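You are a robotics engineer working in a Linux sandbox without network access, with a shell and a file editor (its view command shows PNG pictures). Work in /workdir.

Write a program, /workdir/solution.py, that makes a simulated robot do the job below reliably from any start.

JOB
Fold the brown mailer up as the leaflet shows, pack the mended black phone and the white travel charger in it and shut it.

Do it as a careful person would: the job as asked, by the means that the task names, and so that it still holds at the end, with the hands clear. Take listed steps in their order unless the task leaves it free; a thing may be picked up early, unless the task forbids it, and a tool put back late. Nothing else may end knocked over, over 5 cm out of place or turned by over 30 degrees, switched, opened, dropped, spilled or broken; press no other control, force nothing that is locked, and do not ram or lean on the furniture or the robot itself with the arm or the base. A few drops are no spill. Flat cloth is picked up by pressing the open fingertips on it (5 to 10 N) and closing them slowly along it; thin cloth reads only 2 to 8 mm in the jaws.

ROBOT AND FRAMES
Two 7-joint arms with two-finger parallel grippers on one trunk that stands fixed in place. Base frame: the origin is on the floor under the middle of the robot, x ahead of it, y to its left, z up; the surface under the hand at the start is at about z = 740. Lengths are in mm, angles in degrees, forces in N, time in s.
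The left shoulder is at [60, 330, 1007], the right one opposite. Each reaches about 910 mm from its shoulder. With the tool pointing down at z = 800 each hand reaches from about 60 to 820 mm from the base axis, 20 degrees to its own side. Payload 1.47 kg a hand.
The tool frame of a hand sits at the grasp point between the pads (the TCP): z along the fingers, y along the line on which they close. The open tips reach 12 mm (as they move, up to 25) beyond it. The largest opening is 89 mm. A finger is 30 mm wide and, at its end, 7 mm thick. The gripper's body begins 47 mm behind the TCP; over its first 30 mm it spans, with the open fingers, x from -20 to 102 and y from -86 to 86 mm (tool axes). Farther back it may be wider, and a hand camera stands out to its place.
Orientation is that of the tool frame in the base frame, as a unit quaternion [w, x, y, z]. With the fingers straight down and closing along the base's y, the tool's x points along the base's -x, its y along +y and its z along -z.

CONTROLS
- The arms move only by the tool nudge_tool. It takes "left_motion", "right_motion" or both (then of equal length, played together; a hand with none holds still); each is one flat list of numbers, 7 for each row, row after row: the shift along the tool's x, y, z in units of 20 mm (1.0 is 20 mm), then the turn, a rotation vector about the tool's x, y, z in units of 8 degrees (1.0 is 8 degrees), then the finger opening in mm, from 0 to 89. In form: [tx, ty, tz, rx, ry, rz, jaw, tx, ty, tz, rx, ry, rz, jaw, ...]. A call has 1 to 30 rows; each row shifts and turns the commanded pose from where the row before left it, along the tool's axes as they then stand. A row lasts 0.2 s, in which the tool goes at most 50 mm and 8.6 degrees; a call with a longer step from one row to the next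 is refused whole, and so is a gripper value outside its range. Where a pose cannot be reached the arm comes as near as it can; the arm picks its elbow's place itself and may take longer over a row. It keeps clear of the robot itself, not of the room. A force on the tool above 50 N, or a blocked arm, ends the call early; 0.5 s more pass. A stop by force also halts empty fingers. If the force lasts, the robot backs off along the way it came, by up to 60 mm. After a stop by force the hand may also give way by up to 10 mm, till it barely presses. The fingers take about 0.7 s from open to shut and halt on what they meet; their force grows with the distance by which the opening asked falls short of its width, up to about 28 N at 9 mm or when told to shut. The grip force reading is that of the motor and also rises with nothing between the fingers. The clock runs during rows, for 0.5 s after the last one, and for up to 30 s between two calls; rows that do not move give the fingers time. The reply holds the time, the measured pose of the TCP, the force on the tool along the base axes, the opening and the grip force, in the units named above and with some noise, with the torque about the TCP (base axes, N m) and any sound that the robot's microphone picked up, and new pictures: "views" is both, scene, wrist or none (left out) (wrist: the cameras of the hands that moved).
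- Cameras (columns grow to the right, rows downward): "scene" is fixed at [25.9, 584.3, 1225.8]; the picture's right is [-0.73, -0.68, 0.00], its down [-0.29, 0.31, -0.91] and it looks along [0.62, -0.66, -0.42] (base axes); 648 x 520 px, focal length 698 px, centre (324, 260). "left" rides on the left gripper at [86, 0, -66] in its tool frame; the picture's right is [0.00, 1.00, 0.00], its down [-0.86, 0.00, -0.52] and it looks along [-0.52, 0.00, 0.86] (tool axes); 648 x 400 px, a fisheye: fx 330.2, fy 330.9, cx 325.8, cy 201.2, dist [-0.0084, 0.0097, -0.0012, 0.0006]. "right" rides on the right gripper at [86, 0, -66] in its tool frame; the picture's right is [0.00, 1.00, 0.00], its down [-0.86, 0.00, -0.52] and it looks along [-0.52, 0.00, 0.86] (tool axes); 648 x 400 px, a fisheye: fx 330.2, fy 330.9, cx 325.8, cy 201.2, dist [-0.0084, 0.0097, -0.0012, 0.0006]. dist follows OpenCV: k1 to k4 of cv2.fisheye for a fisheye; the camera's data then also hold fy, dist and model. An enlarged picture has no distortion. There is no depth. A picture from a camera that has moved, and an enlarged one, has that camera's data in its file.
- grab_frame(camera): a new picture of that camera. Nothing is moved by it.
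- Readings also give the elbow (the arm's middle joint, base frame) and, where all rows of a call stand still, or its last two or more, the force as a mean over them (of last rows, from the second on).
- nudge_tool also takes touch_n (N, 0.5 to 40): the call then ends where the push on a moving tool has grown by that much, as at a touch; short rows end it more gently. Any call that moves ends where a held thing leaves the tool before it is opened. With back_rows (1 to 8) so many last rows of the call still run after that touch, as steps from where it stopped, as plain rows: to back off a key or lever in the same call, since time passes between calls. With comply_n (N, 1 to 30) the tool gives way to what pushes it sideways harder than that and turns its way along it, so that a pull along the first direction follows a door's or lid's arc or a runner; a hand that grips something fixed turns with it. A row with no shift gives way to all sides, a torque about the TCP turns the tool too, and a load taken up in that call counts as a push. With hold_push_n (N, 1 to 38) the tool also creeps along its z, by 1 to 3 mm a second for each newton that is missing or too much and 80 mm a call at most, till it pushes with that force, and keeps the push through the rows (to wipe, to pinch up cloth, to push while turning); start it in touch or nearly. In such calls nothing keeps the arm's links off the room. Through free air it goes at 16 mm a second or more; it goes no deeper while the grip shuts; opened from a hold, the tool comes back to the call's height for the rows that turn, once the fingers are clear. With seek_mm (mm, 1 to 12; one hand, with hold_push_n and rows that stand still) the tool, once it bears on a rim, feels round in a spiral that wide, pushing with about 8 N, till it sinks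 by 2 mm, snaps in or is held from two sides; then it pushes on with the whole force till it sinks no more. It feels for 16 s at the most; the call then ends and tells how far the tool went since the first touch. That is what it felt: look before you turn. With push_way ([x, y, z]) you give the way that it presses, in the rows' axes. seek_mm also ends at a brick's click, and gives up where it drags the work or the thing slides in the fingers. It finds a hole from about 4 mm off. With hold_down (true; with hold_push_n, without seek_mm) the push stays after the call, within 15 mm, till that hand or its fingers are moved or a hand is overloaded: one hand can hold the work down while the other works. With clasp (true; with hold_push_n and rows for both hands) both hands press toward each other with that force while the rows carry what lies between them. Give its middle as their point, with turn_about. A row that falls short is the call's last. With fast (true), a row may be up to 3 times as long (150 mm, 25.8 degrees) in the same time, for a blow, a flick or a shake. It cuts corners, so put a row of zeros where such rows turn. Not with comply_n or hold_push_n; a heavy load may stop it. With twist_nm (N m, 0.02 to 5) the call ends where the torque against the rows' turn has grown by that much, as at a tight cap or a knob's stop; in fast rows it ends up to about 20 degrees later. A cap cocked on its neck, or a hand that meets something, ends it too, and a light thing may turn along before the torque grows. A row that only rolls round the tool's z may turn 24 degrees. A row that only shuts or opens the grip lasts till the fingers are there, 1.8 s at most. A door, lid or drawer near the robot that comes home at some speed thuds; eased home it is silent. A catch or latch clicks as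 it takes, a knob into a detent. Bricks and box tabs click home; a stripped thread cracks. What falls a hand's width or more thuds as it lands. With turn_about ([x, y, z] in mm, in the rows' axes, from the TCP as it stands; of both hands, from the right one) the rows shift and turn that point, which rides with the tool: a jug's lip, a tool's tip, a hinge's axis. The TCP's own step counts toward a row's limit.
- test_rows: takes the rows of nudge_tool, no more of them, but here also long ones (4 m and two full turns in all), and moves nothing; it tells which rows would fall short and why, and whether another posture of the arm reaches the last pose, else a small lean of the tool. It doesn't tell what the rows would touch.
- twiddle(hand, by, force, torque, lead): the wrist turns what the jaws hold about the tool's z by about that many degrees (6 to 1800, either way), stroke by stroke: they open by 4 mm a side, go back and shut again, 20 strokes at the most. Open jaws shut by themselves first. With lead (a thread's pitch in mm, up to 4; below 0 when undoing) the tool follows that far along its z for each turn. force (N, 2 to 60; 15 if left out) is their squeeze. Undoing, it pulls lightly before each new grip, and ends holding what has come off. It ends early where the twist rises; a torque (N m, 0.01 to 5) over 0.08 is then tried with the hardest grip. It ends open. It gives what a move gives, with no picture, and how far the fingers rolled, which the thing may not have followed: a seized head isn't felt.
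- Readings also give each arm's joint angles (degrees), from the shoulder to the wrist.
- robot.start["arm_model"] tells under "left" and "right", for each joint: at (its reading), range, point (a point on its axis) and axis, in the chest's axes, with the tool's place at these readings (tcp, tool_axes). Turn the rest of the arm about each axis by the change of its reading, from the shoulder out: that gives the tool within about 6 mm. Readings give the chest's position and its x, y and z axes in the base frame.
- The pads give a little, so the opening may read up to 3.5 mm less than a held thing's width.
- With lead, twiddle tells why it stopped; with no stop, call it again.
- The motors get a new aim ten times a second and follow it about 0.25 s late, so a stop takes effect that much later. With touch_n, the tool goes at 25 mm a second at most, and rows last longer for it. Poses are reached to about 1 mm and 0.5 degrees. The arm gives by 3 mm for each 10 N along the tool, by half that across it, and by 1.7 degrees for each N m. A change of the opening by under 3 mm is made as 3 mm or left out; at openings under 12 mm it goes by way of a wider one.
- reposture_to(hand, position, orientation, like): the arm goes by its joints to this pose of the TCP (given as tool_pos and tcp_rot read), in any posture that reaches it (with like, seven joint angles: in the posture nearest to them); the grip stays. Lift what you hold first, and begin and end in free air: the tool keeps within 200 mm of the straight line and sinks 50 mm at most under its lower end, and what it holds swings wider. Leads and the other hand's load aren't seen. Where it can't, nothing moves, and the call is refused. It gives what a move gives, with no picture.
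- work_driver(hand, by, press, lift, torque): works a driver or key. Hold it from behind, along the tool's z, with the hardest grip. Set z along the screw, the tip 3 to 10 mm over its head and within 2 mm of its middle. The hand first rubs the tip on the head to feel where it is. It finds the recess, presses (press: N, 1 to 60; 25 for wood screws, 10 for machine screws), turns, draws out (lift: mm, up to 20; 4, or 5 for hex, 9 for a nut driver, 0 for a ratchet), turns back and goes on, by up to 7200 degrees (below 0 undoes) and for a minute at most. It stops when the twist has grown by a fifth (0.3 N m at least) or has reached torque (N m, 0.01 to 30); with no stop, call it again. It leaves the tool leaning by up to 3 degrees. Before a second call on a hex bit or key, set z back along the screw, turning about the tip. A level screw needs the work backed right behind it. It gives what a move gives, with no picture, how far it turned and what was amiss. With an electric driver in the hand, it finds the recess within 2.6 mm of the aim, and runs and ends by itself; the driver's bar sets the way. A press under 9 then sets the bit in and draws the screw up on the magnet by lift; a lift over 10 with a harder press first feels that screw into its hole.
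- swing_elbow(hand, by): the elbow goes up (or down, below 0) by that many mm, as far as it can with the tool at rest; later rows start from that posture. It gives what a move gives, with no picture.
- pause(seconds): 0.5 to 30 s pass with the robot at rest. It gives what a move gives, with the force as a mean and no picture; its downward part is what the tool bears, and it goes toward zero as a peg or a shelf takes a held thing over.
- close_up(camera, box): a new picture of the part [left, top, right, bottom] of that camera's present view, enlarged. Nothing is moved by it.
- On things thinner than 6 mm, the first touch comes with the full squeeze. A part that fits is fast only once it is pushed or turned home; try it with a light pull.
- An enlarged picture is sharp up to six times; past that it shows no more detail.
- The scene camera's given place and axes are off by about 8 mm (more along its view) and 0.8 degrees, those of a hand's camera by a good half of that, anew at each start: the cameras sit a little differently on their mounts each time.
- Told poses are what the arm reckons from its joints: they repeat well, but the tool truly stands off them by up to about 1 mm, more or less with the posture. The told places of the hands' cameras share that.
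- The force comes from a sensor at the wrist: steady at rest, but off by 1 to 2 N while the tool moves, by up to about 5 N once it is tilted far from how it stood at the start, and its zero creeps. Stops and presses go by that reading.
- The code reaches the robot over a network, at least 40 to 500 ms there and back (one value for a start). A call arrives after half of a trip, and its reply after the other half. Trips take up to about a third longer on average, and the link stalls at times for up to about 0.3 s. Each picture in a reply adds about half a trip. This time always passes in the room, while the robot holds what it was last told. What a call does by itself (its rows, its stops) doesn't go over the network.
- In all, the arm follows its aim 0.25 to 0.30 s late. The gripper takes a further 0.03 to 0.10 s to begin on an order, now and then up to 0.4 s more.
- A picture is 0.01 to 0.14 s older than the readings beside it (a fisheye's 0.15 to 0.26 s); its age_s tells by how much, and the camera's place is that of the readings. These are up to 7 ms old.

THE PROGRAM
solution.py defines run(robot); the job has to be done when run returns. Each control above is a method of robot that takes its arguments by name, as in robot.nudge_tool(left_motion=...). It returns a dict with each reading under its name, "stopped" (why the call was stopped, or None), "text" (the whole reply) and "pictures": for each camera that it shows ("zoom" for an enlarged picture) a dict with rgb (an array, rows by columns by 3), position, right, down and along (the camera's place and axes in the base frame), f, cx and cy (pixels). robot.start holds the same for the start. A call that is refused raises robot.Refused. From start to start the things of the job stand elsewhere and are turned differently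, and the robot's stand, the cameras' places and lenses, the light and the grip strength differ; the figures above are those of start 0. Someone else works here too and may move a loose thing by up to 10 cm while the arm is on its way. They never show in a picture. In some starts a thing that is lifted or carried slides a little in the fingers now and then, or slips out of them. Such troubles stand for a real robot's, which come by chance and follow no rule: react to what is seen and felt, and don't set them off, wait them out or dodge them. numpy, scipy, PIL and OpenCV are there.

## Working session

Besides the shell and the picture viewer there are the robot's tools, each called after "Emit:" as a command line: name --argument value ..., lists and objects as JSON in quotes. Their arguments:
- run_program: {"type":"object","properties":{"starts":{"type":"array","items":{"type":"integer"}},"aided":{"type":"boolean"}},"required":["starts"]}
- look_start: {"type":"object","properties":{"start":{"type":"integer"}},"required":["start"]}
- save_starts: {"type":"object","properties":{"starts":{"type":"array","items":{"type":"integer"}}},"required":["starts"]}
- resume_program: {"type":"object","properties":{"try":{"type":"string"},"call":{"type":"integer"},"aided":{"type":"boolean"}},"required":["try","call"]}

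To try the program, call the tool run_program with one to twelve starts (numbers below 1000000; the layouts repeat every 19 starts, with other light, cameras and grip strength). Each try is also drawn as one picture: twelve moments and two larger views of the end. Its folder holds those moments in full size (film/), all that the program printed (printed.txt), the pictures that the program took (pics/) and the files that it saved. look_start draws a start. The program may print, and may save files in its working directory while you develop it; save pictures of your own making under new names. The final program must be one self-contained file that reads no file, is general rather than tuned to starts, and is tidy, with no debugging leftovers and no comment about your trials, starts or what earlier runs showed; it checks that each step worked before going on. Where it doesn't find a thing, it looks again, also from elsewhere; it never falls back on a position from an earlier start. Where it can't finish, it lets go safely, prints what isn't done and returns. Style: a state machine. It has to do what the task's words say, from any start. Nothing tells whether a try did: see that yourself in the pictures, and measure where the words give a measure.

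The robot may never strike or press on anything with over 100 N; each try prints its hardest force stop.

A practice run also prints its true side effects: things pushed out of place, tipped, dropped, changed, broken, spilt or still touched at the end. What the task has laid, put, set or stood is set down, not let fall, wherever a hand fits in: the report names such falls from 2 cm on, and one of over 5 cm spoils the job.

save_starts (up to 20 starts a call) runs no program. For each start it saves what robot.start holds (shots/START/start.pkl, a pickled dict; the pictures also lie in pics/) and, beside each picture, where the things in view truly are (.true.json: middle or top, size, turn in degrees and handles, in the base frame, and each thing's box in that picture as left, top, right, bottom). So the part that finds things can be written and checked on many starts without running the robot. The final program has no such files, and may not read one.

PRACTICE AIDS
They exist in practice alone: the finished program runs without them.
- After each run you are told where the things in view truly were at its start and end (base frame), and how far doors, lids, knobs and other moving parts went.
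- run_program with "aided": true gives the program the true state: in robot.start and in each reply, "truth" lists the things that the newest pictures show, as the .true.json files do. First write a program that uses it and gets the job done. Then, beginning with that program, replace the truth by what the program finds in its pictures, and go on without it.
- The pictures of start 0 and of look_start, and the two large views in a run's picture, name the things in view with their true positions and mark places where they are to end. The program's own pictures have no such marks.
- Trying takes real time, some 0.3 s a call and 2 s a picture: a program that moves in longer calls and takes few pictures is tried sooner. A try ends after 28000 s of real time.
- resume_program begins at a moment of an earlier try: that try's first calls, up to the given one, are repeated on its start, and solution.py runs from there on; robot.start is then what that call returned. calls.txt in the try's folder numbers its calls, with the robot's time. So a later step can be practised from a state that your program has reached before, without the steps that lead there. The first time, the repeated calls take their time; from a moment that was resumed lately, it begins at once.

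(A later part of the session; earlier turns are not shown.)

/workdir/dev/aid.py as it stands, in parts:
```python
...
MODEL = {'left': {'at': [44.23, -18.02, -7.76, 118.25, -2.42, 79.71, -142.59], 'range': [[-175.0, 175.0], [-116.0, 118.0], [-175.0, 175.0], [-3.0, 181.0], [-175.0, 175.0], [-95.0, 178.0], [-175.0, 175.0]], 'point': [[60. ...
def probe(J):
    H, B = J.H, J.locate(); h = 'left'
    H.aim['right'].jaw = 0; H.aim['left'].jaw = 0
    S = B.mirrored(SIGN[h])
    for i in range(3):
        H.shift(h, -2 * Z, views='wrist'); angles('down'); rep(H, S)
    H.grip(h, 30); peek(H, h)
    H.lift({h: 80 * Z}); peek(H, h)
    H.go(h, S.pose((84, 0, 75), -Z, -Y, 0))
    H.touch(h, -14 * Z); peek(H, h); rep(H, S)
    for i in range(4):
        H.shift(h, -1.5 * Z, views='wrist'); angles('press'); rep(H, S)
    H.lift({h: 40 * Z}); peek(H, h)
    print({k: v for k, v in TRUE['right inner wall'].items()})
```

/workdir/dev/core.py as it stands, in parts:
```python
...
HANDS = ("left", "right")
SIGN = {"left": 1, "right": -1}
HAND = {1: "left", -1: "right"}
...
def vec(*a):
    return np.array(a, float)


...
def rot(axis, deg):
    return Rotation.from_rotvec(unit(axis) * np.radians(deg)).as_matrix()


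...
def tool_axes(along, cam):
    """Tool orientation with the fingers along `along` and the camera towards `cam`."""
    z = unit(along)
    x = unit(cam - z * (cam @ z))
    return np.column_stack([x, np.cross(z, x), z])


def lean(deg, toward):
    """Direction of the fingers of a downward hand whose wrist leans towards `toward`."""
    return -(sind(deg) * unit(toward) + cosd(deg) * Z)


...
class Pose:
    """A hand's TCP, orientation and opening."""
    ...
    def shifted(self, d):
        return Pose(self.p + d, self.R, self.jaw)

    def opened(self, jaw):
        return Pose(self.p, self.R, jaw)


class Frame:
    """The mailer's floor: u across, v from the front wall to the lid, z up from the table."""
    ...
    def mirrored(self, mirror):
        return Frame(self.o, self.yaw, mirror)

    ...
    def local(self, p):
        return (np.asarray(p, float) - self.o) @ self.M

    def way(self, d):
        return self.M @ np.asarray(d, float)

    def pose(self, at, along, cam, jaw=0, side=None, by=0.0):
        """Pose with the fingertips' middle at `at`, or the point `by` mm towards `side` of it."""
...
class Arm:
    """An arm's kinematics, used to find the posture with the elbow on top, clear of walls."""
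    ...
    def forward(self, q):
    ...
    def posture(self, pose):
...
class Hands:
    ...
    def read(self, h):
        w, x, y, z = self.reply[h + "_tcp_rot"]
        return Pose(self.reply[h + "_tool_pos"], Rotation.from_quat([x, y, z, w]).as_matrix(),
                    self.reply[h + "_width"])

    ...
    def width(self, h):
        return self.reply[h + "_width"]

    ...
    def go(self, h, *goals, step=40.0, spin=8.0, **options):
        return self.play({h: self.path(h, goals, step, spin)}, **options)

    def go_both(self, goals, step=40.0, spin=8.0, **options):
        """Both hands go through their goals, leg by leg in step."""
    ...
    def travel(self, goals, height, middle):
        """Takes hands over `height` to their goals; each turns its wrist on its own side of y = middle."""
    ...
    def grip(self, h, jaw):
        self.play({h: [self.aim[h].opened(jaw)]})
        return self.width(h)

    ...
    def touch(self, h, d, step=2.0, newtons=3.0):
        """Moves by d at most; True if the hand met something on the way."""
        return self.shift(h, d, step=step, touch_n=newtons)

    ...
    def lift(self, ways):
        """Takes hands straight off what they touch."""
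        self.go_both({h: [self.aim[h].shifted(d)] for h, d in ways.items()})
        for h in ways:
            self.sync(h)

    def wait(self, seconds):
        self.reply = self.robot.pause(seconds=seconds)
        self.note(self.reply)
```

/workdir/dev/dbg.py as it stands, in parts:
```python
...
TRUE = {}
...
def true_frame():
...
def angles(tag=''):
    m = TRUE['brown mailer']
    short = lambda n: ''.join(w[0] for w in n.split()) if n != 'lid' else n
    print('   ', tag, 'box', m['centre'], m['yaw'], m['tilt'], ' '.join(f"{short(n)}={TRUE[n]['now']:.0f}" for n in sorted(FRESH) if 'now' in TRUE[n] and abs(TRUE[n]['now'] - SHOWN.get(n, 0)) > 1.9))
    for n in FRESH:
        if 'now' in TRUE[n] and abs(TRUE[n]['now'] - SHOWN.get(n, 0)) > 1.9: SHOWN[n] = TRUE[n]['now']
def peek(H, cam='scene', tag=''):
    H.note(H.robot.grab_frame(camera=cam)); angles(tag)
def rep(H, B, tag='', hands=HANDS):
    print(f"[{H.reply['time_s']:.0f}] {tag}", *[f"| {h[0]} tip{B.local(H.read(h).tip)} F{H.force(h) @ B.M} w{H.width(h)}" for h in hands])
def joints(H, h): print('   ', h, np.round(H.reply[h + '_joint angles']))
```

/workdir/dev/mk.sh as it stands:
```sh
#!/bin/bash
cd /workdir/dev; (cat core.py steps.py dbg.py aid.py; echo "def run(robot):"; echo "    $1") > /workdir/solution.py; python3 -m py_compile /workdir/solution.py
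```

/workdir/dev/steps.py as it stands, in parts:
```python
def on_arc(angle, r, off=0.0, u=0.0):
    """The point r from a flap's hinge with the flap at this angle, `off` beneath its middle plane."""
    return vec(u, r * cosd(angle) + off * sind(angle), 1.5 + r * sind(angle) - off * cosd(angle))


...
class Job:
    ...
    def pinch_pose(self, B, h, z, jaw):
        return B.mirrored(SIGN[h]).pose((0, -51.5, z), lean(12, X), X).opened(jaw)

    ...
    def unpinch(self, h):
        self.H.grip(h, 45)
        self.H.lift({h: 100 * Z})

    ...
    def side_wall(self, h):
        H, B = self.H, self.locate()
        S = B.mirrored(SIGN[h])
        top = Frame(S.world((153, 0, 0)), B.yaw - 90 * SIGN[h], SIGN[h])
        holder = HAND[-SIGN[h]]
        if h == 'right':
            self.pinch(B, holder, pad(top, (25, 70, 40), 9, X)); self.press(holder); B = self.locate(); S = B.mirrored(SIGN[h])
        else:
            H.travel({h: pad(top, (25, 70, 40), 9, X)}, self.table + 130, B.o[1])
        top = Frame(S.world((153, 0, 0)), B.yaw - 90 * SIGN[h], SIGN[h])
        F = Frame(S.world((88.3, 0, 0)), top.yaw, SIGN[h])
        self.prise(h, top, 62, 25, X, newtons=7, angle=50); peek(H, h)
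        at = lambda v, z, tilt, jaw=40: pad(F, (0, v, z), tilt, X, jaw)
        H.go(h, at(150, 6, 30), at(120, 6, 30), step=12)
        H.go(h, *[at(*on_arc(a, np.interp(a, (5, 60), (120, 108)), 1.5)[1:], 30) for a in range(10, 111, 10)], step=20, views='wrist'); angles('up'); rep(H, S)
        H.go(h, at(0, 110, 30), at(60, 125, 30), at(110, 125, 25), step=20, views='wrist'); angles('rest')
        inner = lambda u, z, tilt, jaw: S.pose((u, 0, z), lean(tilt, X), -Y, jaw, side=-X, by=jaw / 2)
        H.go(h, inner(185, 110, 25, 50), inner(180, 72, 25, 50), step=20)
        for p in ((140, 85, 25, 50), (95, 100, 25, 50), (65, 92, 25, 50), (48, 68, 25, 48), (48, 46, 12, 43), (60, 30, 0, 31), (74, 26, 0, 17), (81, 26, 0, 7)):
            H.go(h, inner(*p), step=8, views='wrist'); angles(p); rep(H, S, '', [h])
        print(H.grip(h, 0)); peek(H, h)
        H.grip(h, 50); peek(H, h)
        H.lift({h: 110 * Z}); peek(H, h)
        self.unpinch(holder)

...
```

Emit:
resume_program --try "032_start11" --call 177 --aided true

```text
start 11: the program ran to its end; ended at 368 s after 17 calls; force stops 0; side effects: parcel front is still touched; picture: runs/033_start11/film.png
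truly, at the start (base frame, mm): brown mailer middle [493.0, -6.0, 741.0], turned -90.0 degrees; mended black phone middle [528.0, -349.0, 748.0], turned -25.0 degrees; brown mailer inside top [497.0, -6.0, 743.0], turned -90.0 degrees; white travel charger middle [544.0, 284.0, 751.0], turned 104.0 degrees; brown mailer right back ear middle [573.0, -113.0, 741.0], turned to 0.0 degrees (shut 90.0, open 0.0); brown mailer right inner wall middle [492.0, -191.0, 741.0], turned to -0.0 degrees (shut 90.0, open 0.0); brown mailer right lid wing middle [655.0, -106.0, 741.0], turned to 0.0 degrees (shut 90.0, open 0.0); brown mailer right wall top middle [492.0, -158.0, 741.0], turned to -0.0 degrees (shut 90.0, open 0.0); brown mailer right outer wall middle [492.0, -125.0, 741.0], turned to -0.0 degrees (shut 90.0, open 0.0); brown mailer left front ear middle [413.0, 102.0, 741.0], turned to -0.0 degrees (shut 90.0, open 0.0); brown mailer lid middle [655.0, -6.0, 741.0], turned to -0.0 degrees (shut 90.0, open 0.0); brown mailer back wall middle [575.0, -6.0, 741.0], turned to -0.0 degrees (shut 90.0, open 0.0); brown mailer left outer wall middle [494.0, 114.0, 741.0], turned to -0.0 degrees (shut 90.0, open 0.0); brown mailer front wall middle [411.0, -5.0, 741.0], turned to 0.0 degrees (shut 90.0, open 0.0); brown mailer right front ear middle [412.0, -113.0, 741.0], turned to -0.0 degrees (shut 90.0, open 0.0); brown mailer left wall top middle [494.0, 147.0, 741.0], turned to -0.0 degrees (shut 90.0, open 0.0)
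truly, at the end (base frame, mm): brown mailer middle [450.0, -2.0, 742.0], turned 90.0 degrees; mended black phone middle [528.0, -349.0, 748.0], turned -25.0 degrees; brown mailer inside top [446.0, -2.0, 743.0], turned 90.0 degrees; white travel charger middle [544.0, 284.0, 751.0], turned 104.0 degrees; brown mailer front wall middle [502.0, -1.0, 772.0], turned to 89.9 degrees (shut 90.0, open 0.0); brown mailer right wall top middle [450.0, 84.0, 803.0], turned to 84.6 degrees (shut 90.0, open 0.0); brown mailer right lid wing middle [387.0, 98.0, 852.0], turned to 1.2 degrees (shut 90.0, open 0.0); brown mailer left front ear middle [479.0, -88.0, 771.0], turned to 86.4 degrees (shut 90.0, open 0.0); brown mailer right inner wall middle [450.0, 80.0, 773.0], turned to 94.7 degrees (shut 90.0, open 0.0); brown mailer right outer wall middle [450.0, 87.0, 772.0], turned to 89.6 degrees (shut 90.0, open 0.0); brown mailer right front ear middle [479.0, 84.0, 771.0], turned to 89.4 degrees (shut 90.0, open 0.0); brown mailer right back ear middle [420.0, 84.0, 771.0], turned to 89.4 degrees (shut 90.0, open 0.0); brown mailer lid middle [387.0, -2.0, 851.0], turned to -11.3 degrees (shut 90.0, open 0.0); brown mailer back wall middle [398.0, -2.0, 772.0], turned to 89.2 degrees (shut 90.0, open 0.0); brown mailer left back ear middle [421.0, -88.0, 771.0], turned to 86.6 degrees (shut 90.0, open 0.0); brown mailer tuck flap middle [384.0, -2.0, 926.0], turned to 27.7 degrees (shut 90.0, open 0.0)
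truly, parts that move: brown mailer right back ear turns from 90 (shut) to 0 (open) degrees: 0 at the start, 0 to 89.9 on the way, 89.4 at the end; brown mailer right inner wall turns from 90 (shut) to 0 (open) degrees: -0 at the start, -0 to 109.5 on the way, 94.7 at the end; brown mailer right lid wing turns from 90 (shut) to 0 (open) degrees: 0 at the start, 0 to 1.3 on the way, 1.2 at the end; brown mailer right wall top turns from 90 (shut) to 0 (open) degrees: -0 at the start, -0 to 99 on the way, 84.6 at the end; brown mailer right outer wall turns from 90 (shut) to 0 (open) degrees: -0 at the start, -0 to 90.4 on the way, 89.6 at the end; brown mailer left front ear turns from 90 (shut) to 0 (open) degrees: -0 at the start, -0 to 86.4 on the way, 86.4 at the end; brown mailer lid turns from 90 (shut) to 0 (open) degrees: -0 at the start, -11.3 to -0 on the way, -11.3 at the end; brown mailer back wall turns from 90 (shut) to 0 (open) degrees: -0 at the start, -0 to 89.6 on the way, 89.2 at the end
    down box [450.0, -2.0, 742.0] 90.0 0 bw=89 fw=90 lbe=87 lfe=86 lid=-11 rbe=90 rfe=90 riw=109 row=90 rwt=71
[354]  | l tip[86.3  0.4 12.4] F[1.2 2.4 7.4] w9.2 | r tip[  0.8 -51.4  27.9] F[-0.7 -0.8  0. ] w3.0
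    down box [450.0, -2.0, 742.0] 90.0 0 
[355]  | l tip[86.3  0.4 12.3] F[ 2.5  4.  11.7] w9.2 | r tip[  0.7 -51.4  28. ] F[-0.7 -1.4 -0.1] w3.0
    down box [450.0, -2.0, 742.0] 90.0 0 riw=104 rwt=77
[356]  | l tip[86.2  0.1 11.4] F[ 3.1  5.6 14.3] w9.2 | r tip[  0.7 -51.4  28. ] F[-0.9 -1.5 -0.1] w3.0
     box [450.0, -1.0, 742.0] 90.0 0 
     box [450.0, -1.0, 742.0] 90.0 0 tf=28
   >> heard: click
     box [450.0, -2.0, 742.0] 90.0 0 riw=98 rwt=81
[363]  | l tip[83.6 -0.8 64.3] F[ 0.5 -0.3  1.1] w0.0 | r tip[  0.9 -51.2  27.9] F[-0.5  0.2 -0.2] w3.0
    press box [450.0, -2.0, 742.0] 90.0 0 
[364]  | l tip[83.5 -0.9 64.2] F[0.1 0.2 2.7] w0.0 | r tip[  0.9 -51.2  27.9] F[-0.5 -0.2 -0.1] w3.0
    press box [450.0, -2.0, 742.0] 90.0 0 
[365]  | l tip[83.5 -0.8 64.1] F[-0.   0.4  6.2] w0.0 | r tip[  0.9 -51.1  27.9] F[-0.3 -0.2 -0.1] w3.0
    press box [450.0, -2.0, 742.0] 90.0 0 
[366]  | l tip[82.6 -0.7 64.2] F[0.5 2.4 8.3] w0.0 | r tip[  0.9 -51.1  27.9] F[-0.6 -0.1  0. ] w3.0
    press box [450.0, -2.0, 742.0] 90.0 0 riw=95 rwt=84
[367]  | l tip[82.4 -0.7 63.9] F[ 0.2  3.4 10.3] w0.0 | r tip[  0.9 -51.1  27.9] F[-0.6 -0.4 -0.1] w3.0
     box [450.0, -2.0, 742.0] 90.0 0 
{'name': 'brown mailer right inner wall', 'centre': [450.0, 80.0, 773.0], 'handles': [[450.0, 79.0, 751.0]], 'moves': 'turns', 'axis': [1.0, 0.0, 0.0], 'pivot': [450.0, 81.0, 803.0], 'now': 94.7, 'shut_open': [90.0, 0.0]}
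```

```bash
cd /workdir/dev; cat > t6.py <<'E'
exec(open('/workdir/dev/clr.py').read())
import pickle
np.set_printoptions(precision=0,suppress=True)
st=pickle.load(open('/workdir/shots/11/start.pkl','rb'))
arms={h:Arm(st,h) for h in HANDS}
def show(n,h,P):
    q=arms[h].posture(P); p,R,pts,_=arms[h].forward(q)
    print(n,h,q,'err %.1f'%np.linalg.norm(p-P.p),'elbow',pts[3],'wrist',pts[5])
for x in (450,490):
    B=Frame((x,0,740),90); print('x',x)
    for h in HANDS:
        S=B.mirrored(SIGN[h])
        show('side pinch',h,S.pose((64,51.5,122),lean(75,X),Z))
    h='right'; S=B.mirrored(-1)
    show('plough',h,S.pose((0,80,200),lean(25,Y),X,50))
    show('close',h,S.pose((0,-25,85),lean(36,-Y),X,35))
    show('wing',h,S.pose((115,80,92),lean(55,X),-Y))
    show('wing',h,S.pose((50,25,92),lean(55,X),-Y))
print(st['arm_model']['left']['range'],st['arm_model']['right']['range'])
import json,glob
t=json.load(open(glob.glob('/workdir/shots/11/pics/*scene.true.json')[0]))
for k in (t if isinstance(t,list) else t['things']):
    if 'mailer' not in k['name']: print(k)
E
python3 t6.py
```

```text
x 450
side pinch left [   4.   11.    0.  147.   88.   75. -156.] err 0.0 elbow [ 165.  323. 1285.] wrist [368. 308. 999.]
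side pinch right [   4.   11.    0.  147.   88.   75. -156.] err 0.0 elbow [ 165. -322. 1285.] wrist [ 368. -308. 1000.]
plough right [ 55. -13.   0. 137. -30.  45. 164.] err 0.0 elbow [  52. -342. 1304.] wrist [ 238.  -73. 1176.]
close right [ 30.  49.   0.  67.  17.  97. 117.] err 0.0 elbow [ 282. -204. 1161.] wrist [ 579.  -34. 1084.]
wing right [  6.  -3.   0. 155.  76.  57. -55.] err 0.0 elbow [  96. -326. 1302.] wrist [ 327. -301. 1039.]
wing right [ 16.   7.   0. 142.  83.  52. -52.] err 0.0 elbow [ 146. -305. 1291.] wrist [ 378. -238. 1036.]
x 490
side pinch left [   4.   16.    0.  139.   87.   75. -154.] err 0.0 elbow [ 189.  322. 1275.] wrist [405. 308. 998.]
side pinch right [   4.   16.    0.  139.   87.   75. -154.] err 0.0 elbow [ 189. -322. 1275.] wrist [ 405. -308.  998.]
plough right [ 51.  -8.   0. 133. -29.  43. 160.] err 0.0 elbow [  66. -323. 1305.] wrist [ 272.  -71. 1173.]
close right [ 28.  61.   0.  45.  17. 106. 118.] err 0.0 elbow [ 310. -199. 1103.] wrist [ 620.  -36. 1084.]
wing right [  5.   3.   0. 147.  75.  58. -54.] err 0.0 elbow [ 129. -323. 1297.] wrist [ 365. -302. 1038.]
wing right [ 14.  13.   0. 134.  80.  54. -49.] err 0.0 elbow [ 173. -301. 1281.] wrist [ 415. -239. 1035.]
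[[-175.0, 175.0], [-116.0, 118.0], [-175.0, 175.0], [-3.0, 181.0], [-175.0, 175.0], [-95.0, 178.0], [-175.0, 175.0]] [[-175.0, 175.0], [-116.0, 118.0], [-175.0, 175.0], [-3.0, 181.0], [-175.0, 175.0], [-95.0, 178.0], [-175.0, 175.0]]
{'name': 'mended black phone', 'centre': [528.0, -349.0, 748.0], 'size': [48.0, 110.0, 16.0], 'yaw': -25.0, 'tilt': 0, 'foot_top_z': [740.0, 756.0], 'box': [382, 206, 445, 236]}
{'name': 'white travel charger', 'centre': [544.0, 284.0, 751.0], 'size': [38.0, 66.0, 22.0], 'yaw': 104.0, 'tilt': 0, 'foot_top_z': [740.0, 762.0], 'box': [94, 395, 159, 440]}
```

```bash
cd /workdir/dev; python3 - <<'E'
s=open('aid.py').read()
s=s[:s.index('def probe')]+'''def _thing(self, name):
    t = [v for k, v in TRUE.items() if name in k][0]
    return Frame((*t['centre'][:2], 740), t['yaw'] + 90)
Job.thing = _thing
'''
open('aid.py','w').write(s)
s=open('steps.py').read()
a=s.index("        H.go(h, *[at(*on_arc(a, np.interp(a, (5, 60), (120, 108))");
s=s[:a]+'''        H.go(h, *[at(*on_arc(a, np.interp(a, (5, 60), (120, 108)), 1.5)[1:], 30) for a in range(10, 111, 10)], step=20)
        H.go(h, at(0, 110, 30), at(60, 125, 30), at(110, 125, 25), step=20)
        self.roll(h, S)
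        self.unpinch(holder)

    def roll(self, h, S):
        H = self.H
        inner = lambda u, z, tilt, jaw: S.pose((u, 0, z), lean(tilt, X), -Y, jaw, side=-X, by=jaw / 2)
        H.go(h, inner(185, 110, 25, 50), inner(180, 72, 25, 50), step=20)
        H.go(h, *[inner(*p) for p in ((140, 85, 25, 50), (95, 100, 25, 50), (65, 92, 25, 50), (48, 68, 25, 48), (48, 46, 12, 43), (58, 28, 0, 33), (60, 12, 0, 31))], step=10)
        H.go(h, *[inner(u, 11, 0, 88 - u) for u in (64, 68, 72, 76, 80, 84, 84, 84)], views='wrist'); angles('squeezed'); rep(H, S)
        H.grip(h, 24)
        H.lift({h: 66 * Z})
        H.go(h, S.pose((84, 0, 75), -Z, -Y, 0), S.pose((84, 0, 70), -Z, -Y, 0))
        H.touch(h, -16 * Z, step=2, newtons=12); rep(H, S)
        H.lift({h: 40 * Z}); peek(H, h)

    def right_wall(self):
        self.side_wall("right")

    def left_wall(self):
        self.side_wall("left")

    def rest(self, h):
        return Pose((430, SIGN[h] * 300, self.table + 250), tool_axes(-Z, X), 60)

    def pack(self, h, name, width, floor):
        H, B, T = self.H, self.locate(), self.thing(name)
        cam = X if T.way(X)[0] > 0 else -X
        grasp = lambda z, jaw: T.pose((0, 0, z), -Z, cam, width).opened(jaw)
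        H.travel({h: grasp(60, 85), HAND[-SIGN[h]]: self.rest(HAND[-SIGN[h]])}, self.table + 130, B.o[1])
        H.go(h, grasp(5, 85), step=20)
        print('grip', H.grip(h, 0))
        H.laden = True
        cam = X if T.way(cam) @ B.way(X) > 0 else -X
        over = lambda v, z, tilt: B.pose((0, v, z), lean(tilt, -Y), cam, width).opened(0)
        H.go(h, H.aim[h].shifted(85 * Z), over(-12, 90, 4), over(0, 75, 4), over(0, floor + 35, 4), step=20, views='wrist'); angles('over'); rep(H, B, '', [h])
        print(H.touch(h, -34 * Z, newtons=3)); rep(H, B, 'down', [h]); peek(H, h)
        H.laden = False
        H.grip(h, H.width(h) + 7); rep(H, B, 'open', [h])
        jaw = H.aim[h].jaw
        H.go(h, over(0, 75, 4).opened(jaw), over(-25, 110, 0).opened(jaw), step=15, views='wrist'); angles('left')
        t = [v for k, v in TRUE.items() if name in k][0]
        print(true_frame().local(t['centre']), t['yaw'], t['tilt'])

    def phone(self):
        self.pack("right", "phone", 48, 3)

    def charger(self):
        self.pack("left", "charger", 38, 19)
'''
open('steps.py','w').write(s)
E
./mk.sh "J = begin(robot); J.H.aim['right'].jaw = 0; J.roll('left', J.locate()); J.unpinch('right'); attempt(J, 'right_wall', 'phone', 'charger')"
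```

```text
(no output)
```

Emit:
resume_program --try "031_start11" --call 166 --aided true

```text
start 11: the program ran to its end; ended at 454 s after 69 calls; force stops 0; side effects: none; picture: runs/034_start11/film.png
truly, at the start (base frame, mm): brown mailer middle [493.0, -6.0, 741.0], turned -90.0 degrees; mended black phone middle [528.0, -349.0, 748.0], turned -25.0 degrees; brown mailer inside top [497.0, -6.0, 743.0], turned -90.0 degrees; white travel charger middle [544.0, 284.0, 751.0], turned 104.0 degrees; brown mailer right back ear middle [573.0, -113.0, 741.0], turned to 0.0 degrees (shut 90.0, open 0.0); brown mailer right inner wall middle [492.0, -191.0, 741.0], turned to -0.0 degrees (shut 90.0, open 0.0); brown mailer right lid wing middle [655.0, -106.0, 741.0], turned to 0.0 degrees (shut 90.0, open 0.0); brown mailer right wall top middle [492.0, -158.0, 741.0], turned to -0.0 degrees (shut 90.0, open 0.0); brown mailer right outer wall middle [492.0, -125.0, 741.0], turned to -0.0 degrees (shut 90.0, open 0.0); brown mailer left front ear middle [413.0, 102.0, 741.0], turned to -0.0 degrees (shut 90.0, open 0.0); brown mailer lid middle [655.0, -6.0, 741.0], turned to -0.0 degrees (shut 90.0, open 0.0); brown mailer back wall middle [575.0, -6.0, 741.0], turned to -0.0 degrees (shut 90.0, open 0.0); brown mailer left outer wall middle [494.0, 114.0, 741.0], turned to -0.0 degrees (shut 90.0, open 0.0); brown mailer front wall middle [411.0, -5.0, 741.0], turned to 0.0 degrees (shut 90.0, open 0.0); brown mailer right front ear middle [412.0, -113.0, 741.0], turned to -0.0 degrees (shut 90.0, open 0.0); brown mailer left wall top middle [494.0, 147.0, 741.0], turned to -0.0 degrees (shut 90.0, open 0.0)
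truly, at the end (base frame, mm): brown mailer middle [443.0, -3.0, 741.0], turned 89.0 degrees; mended black phone middle [442.0, -2.0, 751.0], turned -1.0 degrees; brown mailer inside top [439.0, -3.0, 743.0], turned 89.0 degrees; white travel charger middle [446.0, -4.0, 770.0], turned 179.0 degrees; brown mailer lid middle [377.0, -2.0, 851.0], turned to -13.8 degrees (shut 90.0, open 0.0); brown mailer front wall middle [495.0, -4.0, 772.0], turned to 89.3 degrees (shut 90.0, open 0.0); brown mailer tuck flap middle [371.0, -2.0, 925.0], turned to 27.6 degrees (shut 90.0, open 0.0); brown mailer right wall top middle [444.0, 82.0, 802.0], turned to 91.0 degrees (shut 90.0, open 0.0); brown mailer left wall top middle [441.0, -88.0, 803.0], turned to 89.5 degrees (shut 90.0, open 0.0); brown mailer back wall middle [391.0, -2.0, 772.0], turned to 89.0 degrees (shut 90.0, open 0.0); brown mailer right inner wall middle [444.0, 79.0, 773.0], turned to 88.3 degrees (shut 90.0, open 0.0); brown mailer left inner wall middle [441.0, -84.0, 773.0], turned to 89.9 degrees (shut 90.0, open 0.0); brown mailer left front ear middle [470.0, -88.0, 771.0], turned to 89.4 degrees (shut 90.0, open 0.0); brown mailer right lid wing middle [380.0, 98.0, 851.0], turned to 1.2 degrees (shut 90.0, open 0.0); brown mailer right outer wall middle [444.0, 86.0, 772.0], turned to 89.5 degrees (shut 90.0, open 0.0); brown mailer left lid wing middle [376.0, -101.0, 851.0], turned to 1.3 degrees (shut 90.0, open 0.0)
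truly, parts that move: brown mailer right back ear turns from 90 (shut) to 0 (open) degrees: 0 at the start, 0 to 89.7 on the way, 89.4 at the end; brown mailer right inner wall turns from 90 (shut) to 0 (open) degrees: -0 at the start, -0 to 109.4 on the way, 88.3 at the end; brown mailer right lid wing turns from 90 (shut) to 0 (open) degrees: 0 at the start, 0 to 1.3 on the way, 1.2 at the end; brown mailer right wall top turns from 90 (shut) to 0 (open) degrees: -0 at the start, -0 to 98.9 on the way, 91 at the end; brown mailer right outer wall turns from 90 (shut) to 0 (open) degrees: -0 at the start, -0 to 90.2 on the way, 89.5 at the end; brown mailer left front ear turns from 90 (shut) to 0 (open) degrees: -0 at the start, -0 to 90 on the way, 89.4 at the end; brown mailer lid turns from 90 (shut) to 0 (open) degrees: -0 at the start, -17.2 to -0 on the way, -13.8 at the end; brown mailer back wall turns from 90 (shut) to 0 (open) degrees: -0 at the start, -0 to 89.6 on the way, 89 at the end
    squeezed box [450.0, -2.0, 742.0] 90.0 0 bw=89 fw=90 lbe=87 lfe=86 lid=-11 rbe=90 rfe=90 riw=109 row=90 rwt=71
[343]  | l tip[86.  -0.4 12.2] F[0.3 1.  3. ] w9.2 | r tip[ -0.  -51.9  28.3] F[-1.6 -1.1  0. ] w3.3
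   >> heard: click
[348]  | l tip[83.1 -1.  63.6] F[-0.2 -0.6  2.2] w0.0 | r tip[  0.4 -51.4  28.2] F[-0.3  0.4  0.1] w3.0
     box [450.0, -2.0, 742.0] 90.0 0 riw=88 rwt=91 tf=28
== right_wall t=352
pinch 3.0
[364]  | l tip[  0.  -51.1  28.4] F[0.1 0.1 0.3] w3.0 | r tip[-203.   -24.9   43.8] F[-0.2  0.1 -0.1] w40.0
[374] seek | r tip[25.2 39.5  3.8] F[-0.7  6.   3.2] w41.1
[376] leg | r tip[24.9 33.8 26.6] F[-0.2  5.9  1.2] w41.1
     box [450.0, -2.0, 742.0] 90.0 0 liw=12
    squeezed box [450.0, -2.0, 742.0] 90.0 0 lfe=90 liw=109 low=90 lwt=72
[397]  | l tip[  0.2 -51.5  28.4] F[ 0.4 -0.7  0.5] w3.0 | r tip[85.6  0.  11.9] F[-1.5  1.3  2.3] w9.2
   >> heard: click
[403]  | l tip[ -0.3 -51.7  28.4] F[ 0.  -0.2  0.4] w3.0 | r tip[82.9 -0.6 63.6] F[ 0.  -0.2  0.6] w0.0
     box [450.0, -2.0, 742.0] 90.0 0 liw=90 lwt=90
== phone t=407
grip 48.1
    over box [450.0, -2.0, 744.0] 90.0 3 
[424]  | r tip[ 0.4  0.4 37.5] F[ 0.1  0.3 -1. ] w48.1
True
[427] down | r tip[-0.   0.6 19.6] F[ 0.1 -0.1 -1.1] w48.1
     box [447.0, -2.0, 743.0] 90.0 2 lid=-14
[428] open | r tip[ 0.1  0.4 20.7] F[ 0.1  0.3 -0.8] w54.8
    left box [445.0, -3.0, 741.0] 90.0 0 
[ 0.6  0.4 11. ] 0.0 0
== charger t=430
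grip 38.1
    over box [445.0, -3.0, 741.0] 90.0 0 
[447]  | l tip[-0.1 -1.9 52.9] F[ 0.3 -0.2  0. ] w38.1
True
[451] down | l tip[-0.1 -2.2 24.9] F[0.4 0.1 1.3] w38.1
     box [445.0, -3.0, 741.0] 90.0 0 
[452] open | l tip[-0.1 -2.3 25.6] F[ 0.5 -0.3  1.1] w44.8
    left box [443.0, -3.0, 741.0] 89.0 0 
[-0.9 -3.4 30. ] 179.0 0
```

```bash
cd /workdir/dev; cat >> steps.py <<'E'

    def lid_point(self, angle, u, s, d):
        """The point s along the lid and d under it, with the lid this far shut."""
        return vec(u, 51.5, 62.5) + rot(X, angle) @ vec(0, -d, s)

    def crease_poses(self, S, hinge, outward, along, cam):
        inward = rot(X, self.lid) @ -Y
        return [S.pose(hinge + outward * h + inward * (d - jaw / 2), along, cam, jaw) for d, h, jaw in
                ((-22, 66, 46), (-22, 42, 46), (20, 36, 48), (34, 18, 52), (38, -4, 52), (35, -18, 42), (26, -29, 30), (15, -34, 18), (38, 10, 52), (38, 70, 52))]

    def wing_poses(self, B, h):
        L = rot(X, self.lid)
        return self.crease_poses(B.mirrored(SIGN[h]), self.lid_point(self.lid, 77, 46, 0), X, L @ lean(75, X), Z)

    def crease(self, h, poses):
        H = self.H
        for i, p in enumerate(poses[:8]):
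            H.go(h, p, step=10, views='wrist' if i > 1 else 'none')
            if i > 1: angles(i); rep(H, true_frame())
        H.wait(3)
        H.go(h, poses[6], poses[5], *poses[8:], step=14, views='wrist'); angles('rest')

    def lid_flaps(self):
        H, B = self.H, self.locate()
        self.lid = -12
        L = rot(X, self.lid)
        along = L @ lean(75, X)
        clamp = lambda back, jaw: B.pose(self.lid_point(self.lid, 63, 58, 0) - along * back, along, Z).opened(jaw)
        wing = self.wing_poses(B, "right")
        H.travel({"left": clamp(90, 70), "right": wing[0]}, self.table + 245, B.o[1])
        H.go("left", clamp(0, 70), step=20)
        print('clamp', H.grip("left", 0)); peek(H, 'left'); rep(H, B); joints(H, 'left'); joints(H, 'right')
        self.crease("right", wing)
        tuck = self.crease_poses(B, self.lid_point(self.lid, 10, 99.5, 0), L @ Z, L @ -Z, -X)
        H.travel({"right": tuck[0]}, self.table + 245, B.o[1]); joints(H, 'right')
        self.crease("right", tuck)
        H.grip("left", 46)
        H.go("left", clamp(90, 46))

    def last_wing(self):
        H, B = self.H, self.locate()
        wing = self.wing_poses(B, "left")
        H.go_both({"left": [wing[0]], "right": [self.pinch_pose(B, "right", 245, 60)]})
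        H.go("right", self.pinch_pose(B, "right", 245, 40).shifted(B.way(-10 * Y)), self.pinch_pose(B, "right", 70, 40).shifted(B.way(-10 * Y)), self.pinch_pose(B, "right", 36, 40))
        print('pinch', H.grip("right", 0)); peek(H, 'right')
        self.crease("left", wing)
        H.grip("right", 30)
        H.lift({"right": 245 * Z + B.way(-20 * Y)})

    def shut(self):
        H, B = self.H, self.locate()
        def astride(angle, beta, r, jaw):
            tilt = angle - beta
            return B.pose(self.lid_point(angle, 0, 99.5 - r, -1.5), rot(X, tilt) @ -Z, -X, jaw, side=rot(X, tilt) @ Y, by=jaw / 2)
        a = self.lid
        H.travel({"left": self.rest("left"), "right": astride(a, 0, -40, 50).shifted(B.way(12 * Y))}, self.table + 245, B.o[1])
        H.go("right", astride(a, 0, 6, 50).shifted(B.way(12 * Y)), step=12)
        for k in ((a, 0, 19, 37), (5, 0, 19, 36), (20, 0, 19, 36), (30, 8, 24, 37), (40, 15, 28, 37), (48, 20, 30, 37), (55, 25, 32, 37), (66, 30, 34, 37), (72, 45, 32, 50), (80, 65, 28, 55), (88, 83, 24, 55)):
            H.go("right", astride(*k), step=8, spin=5, views='wrist'); angles(k); rep(H, B, '', ['right'])
        H.touch("right", -12 * Z, newtons=10); peek(H, 'right'); rep(H, B, '', ['right'])
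        H.lift({"right": 60 * Z}); peek(H, 'right')
        H.wait(5); peek(H)
E
./mk.sh "attempt(begin(robot), 'lid_flaps', 'last_wing', 'shut')"; tail -1 ../runs/034_start11/calls.txt
```

```text
235 454.1 s nudge_tool
```

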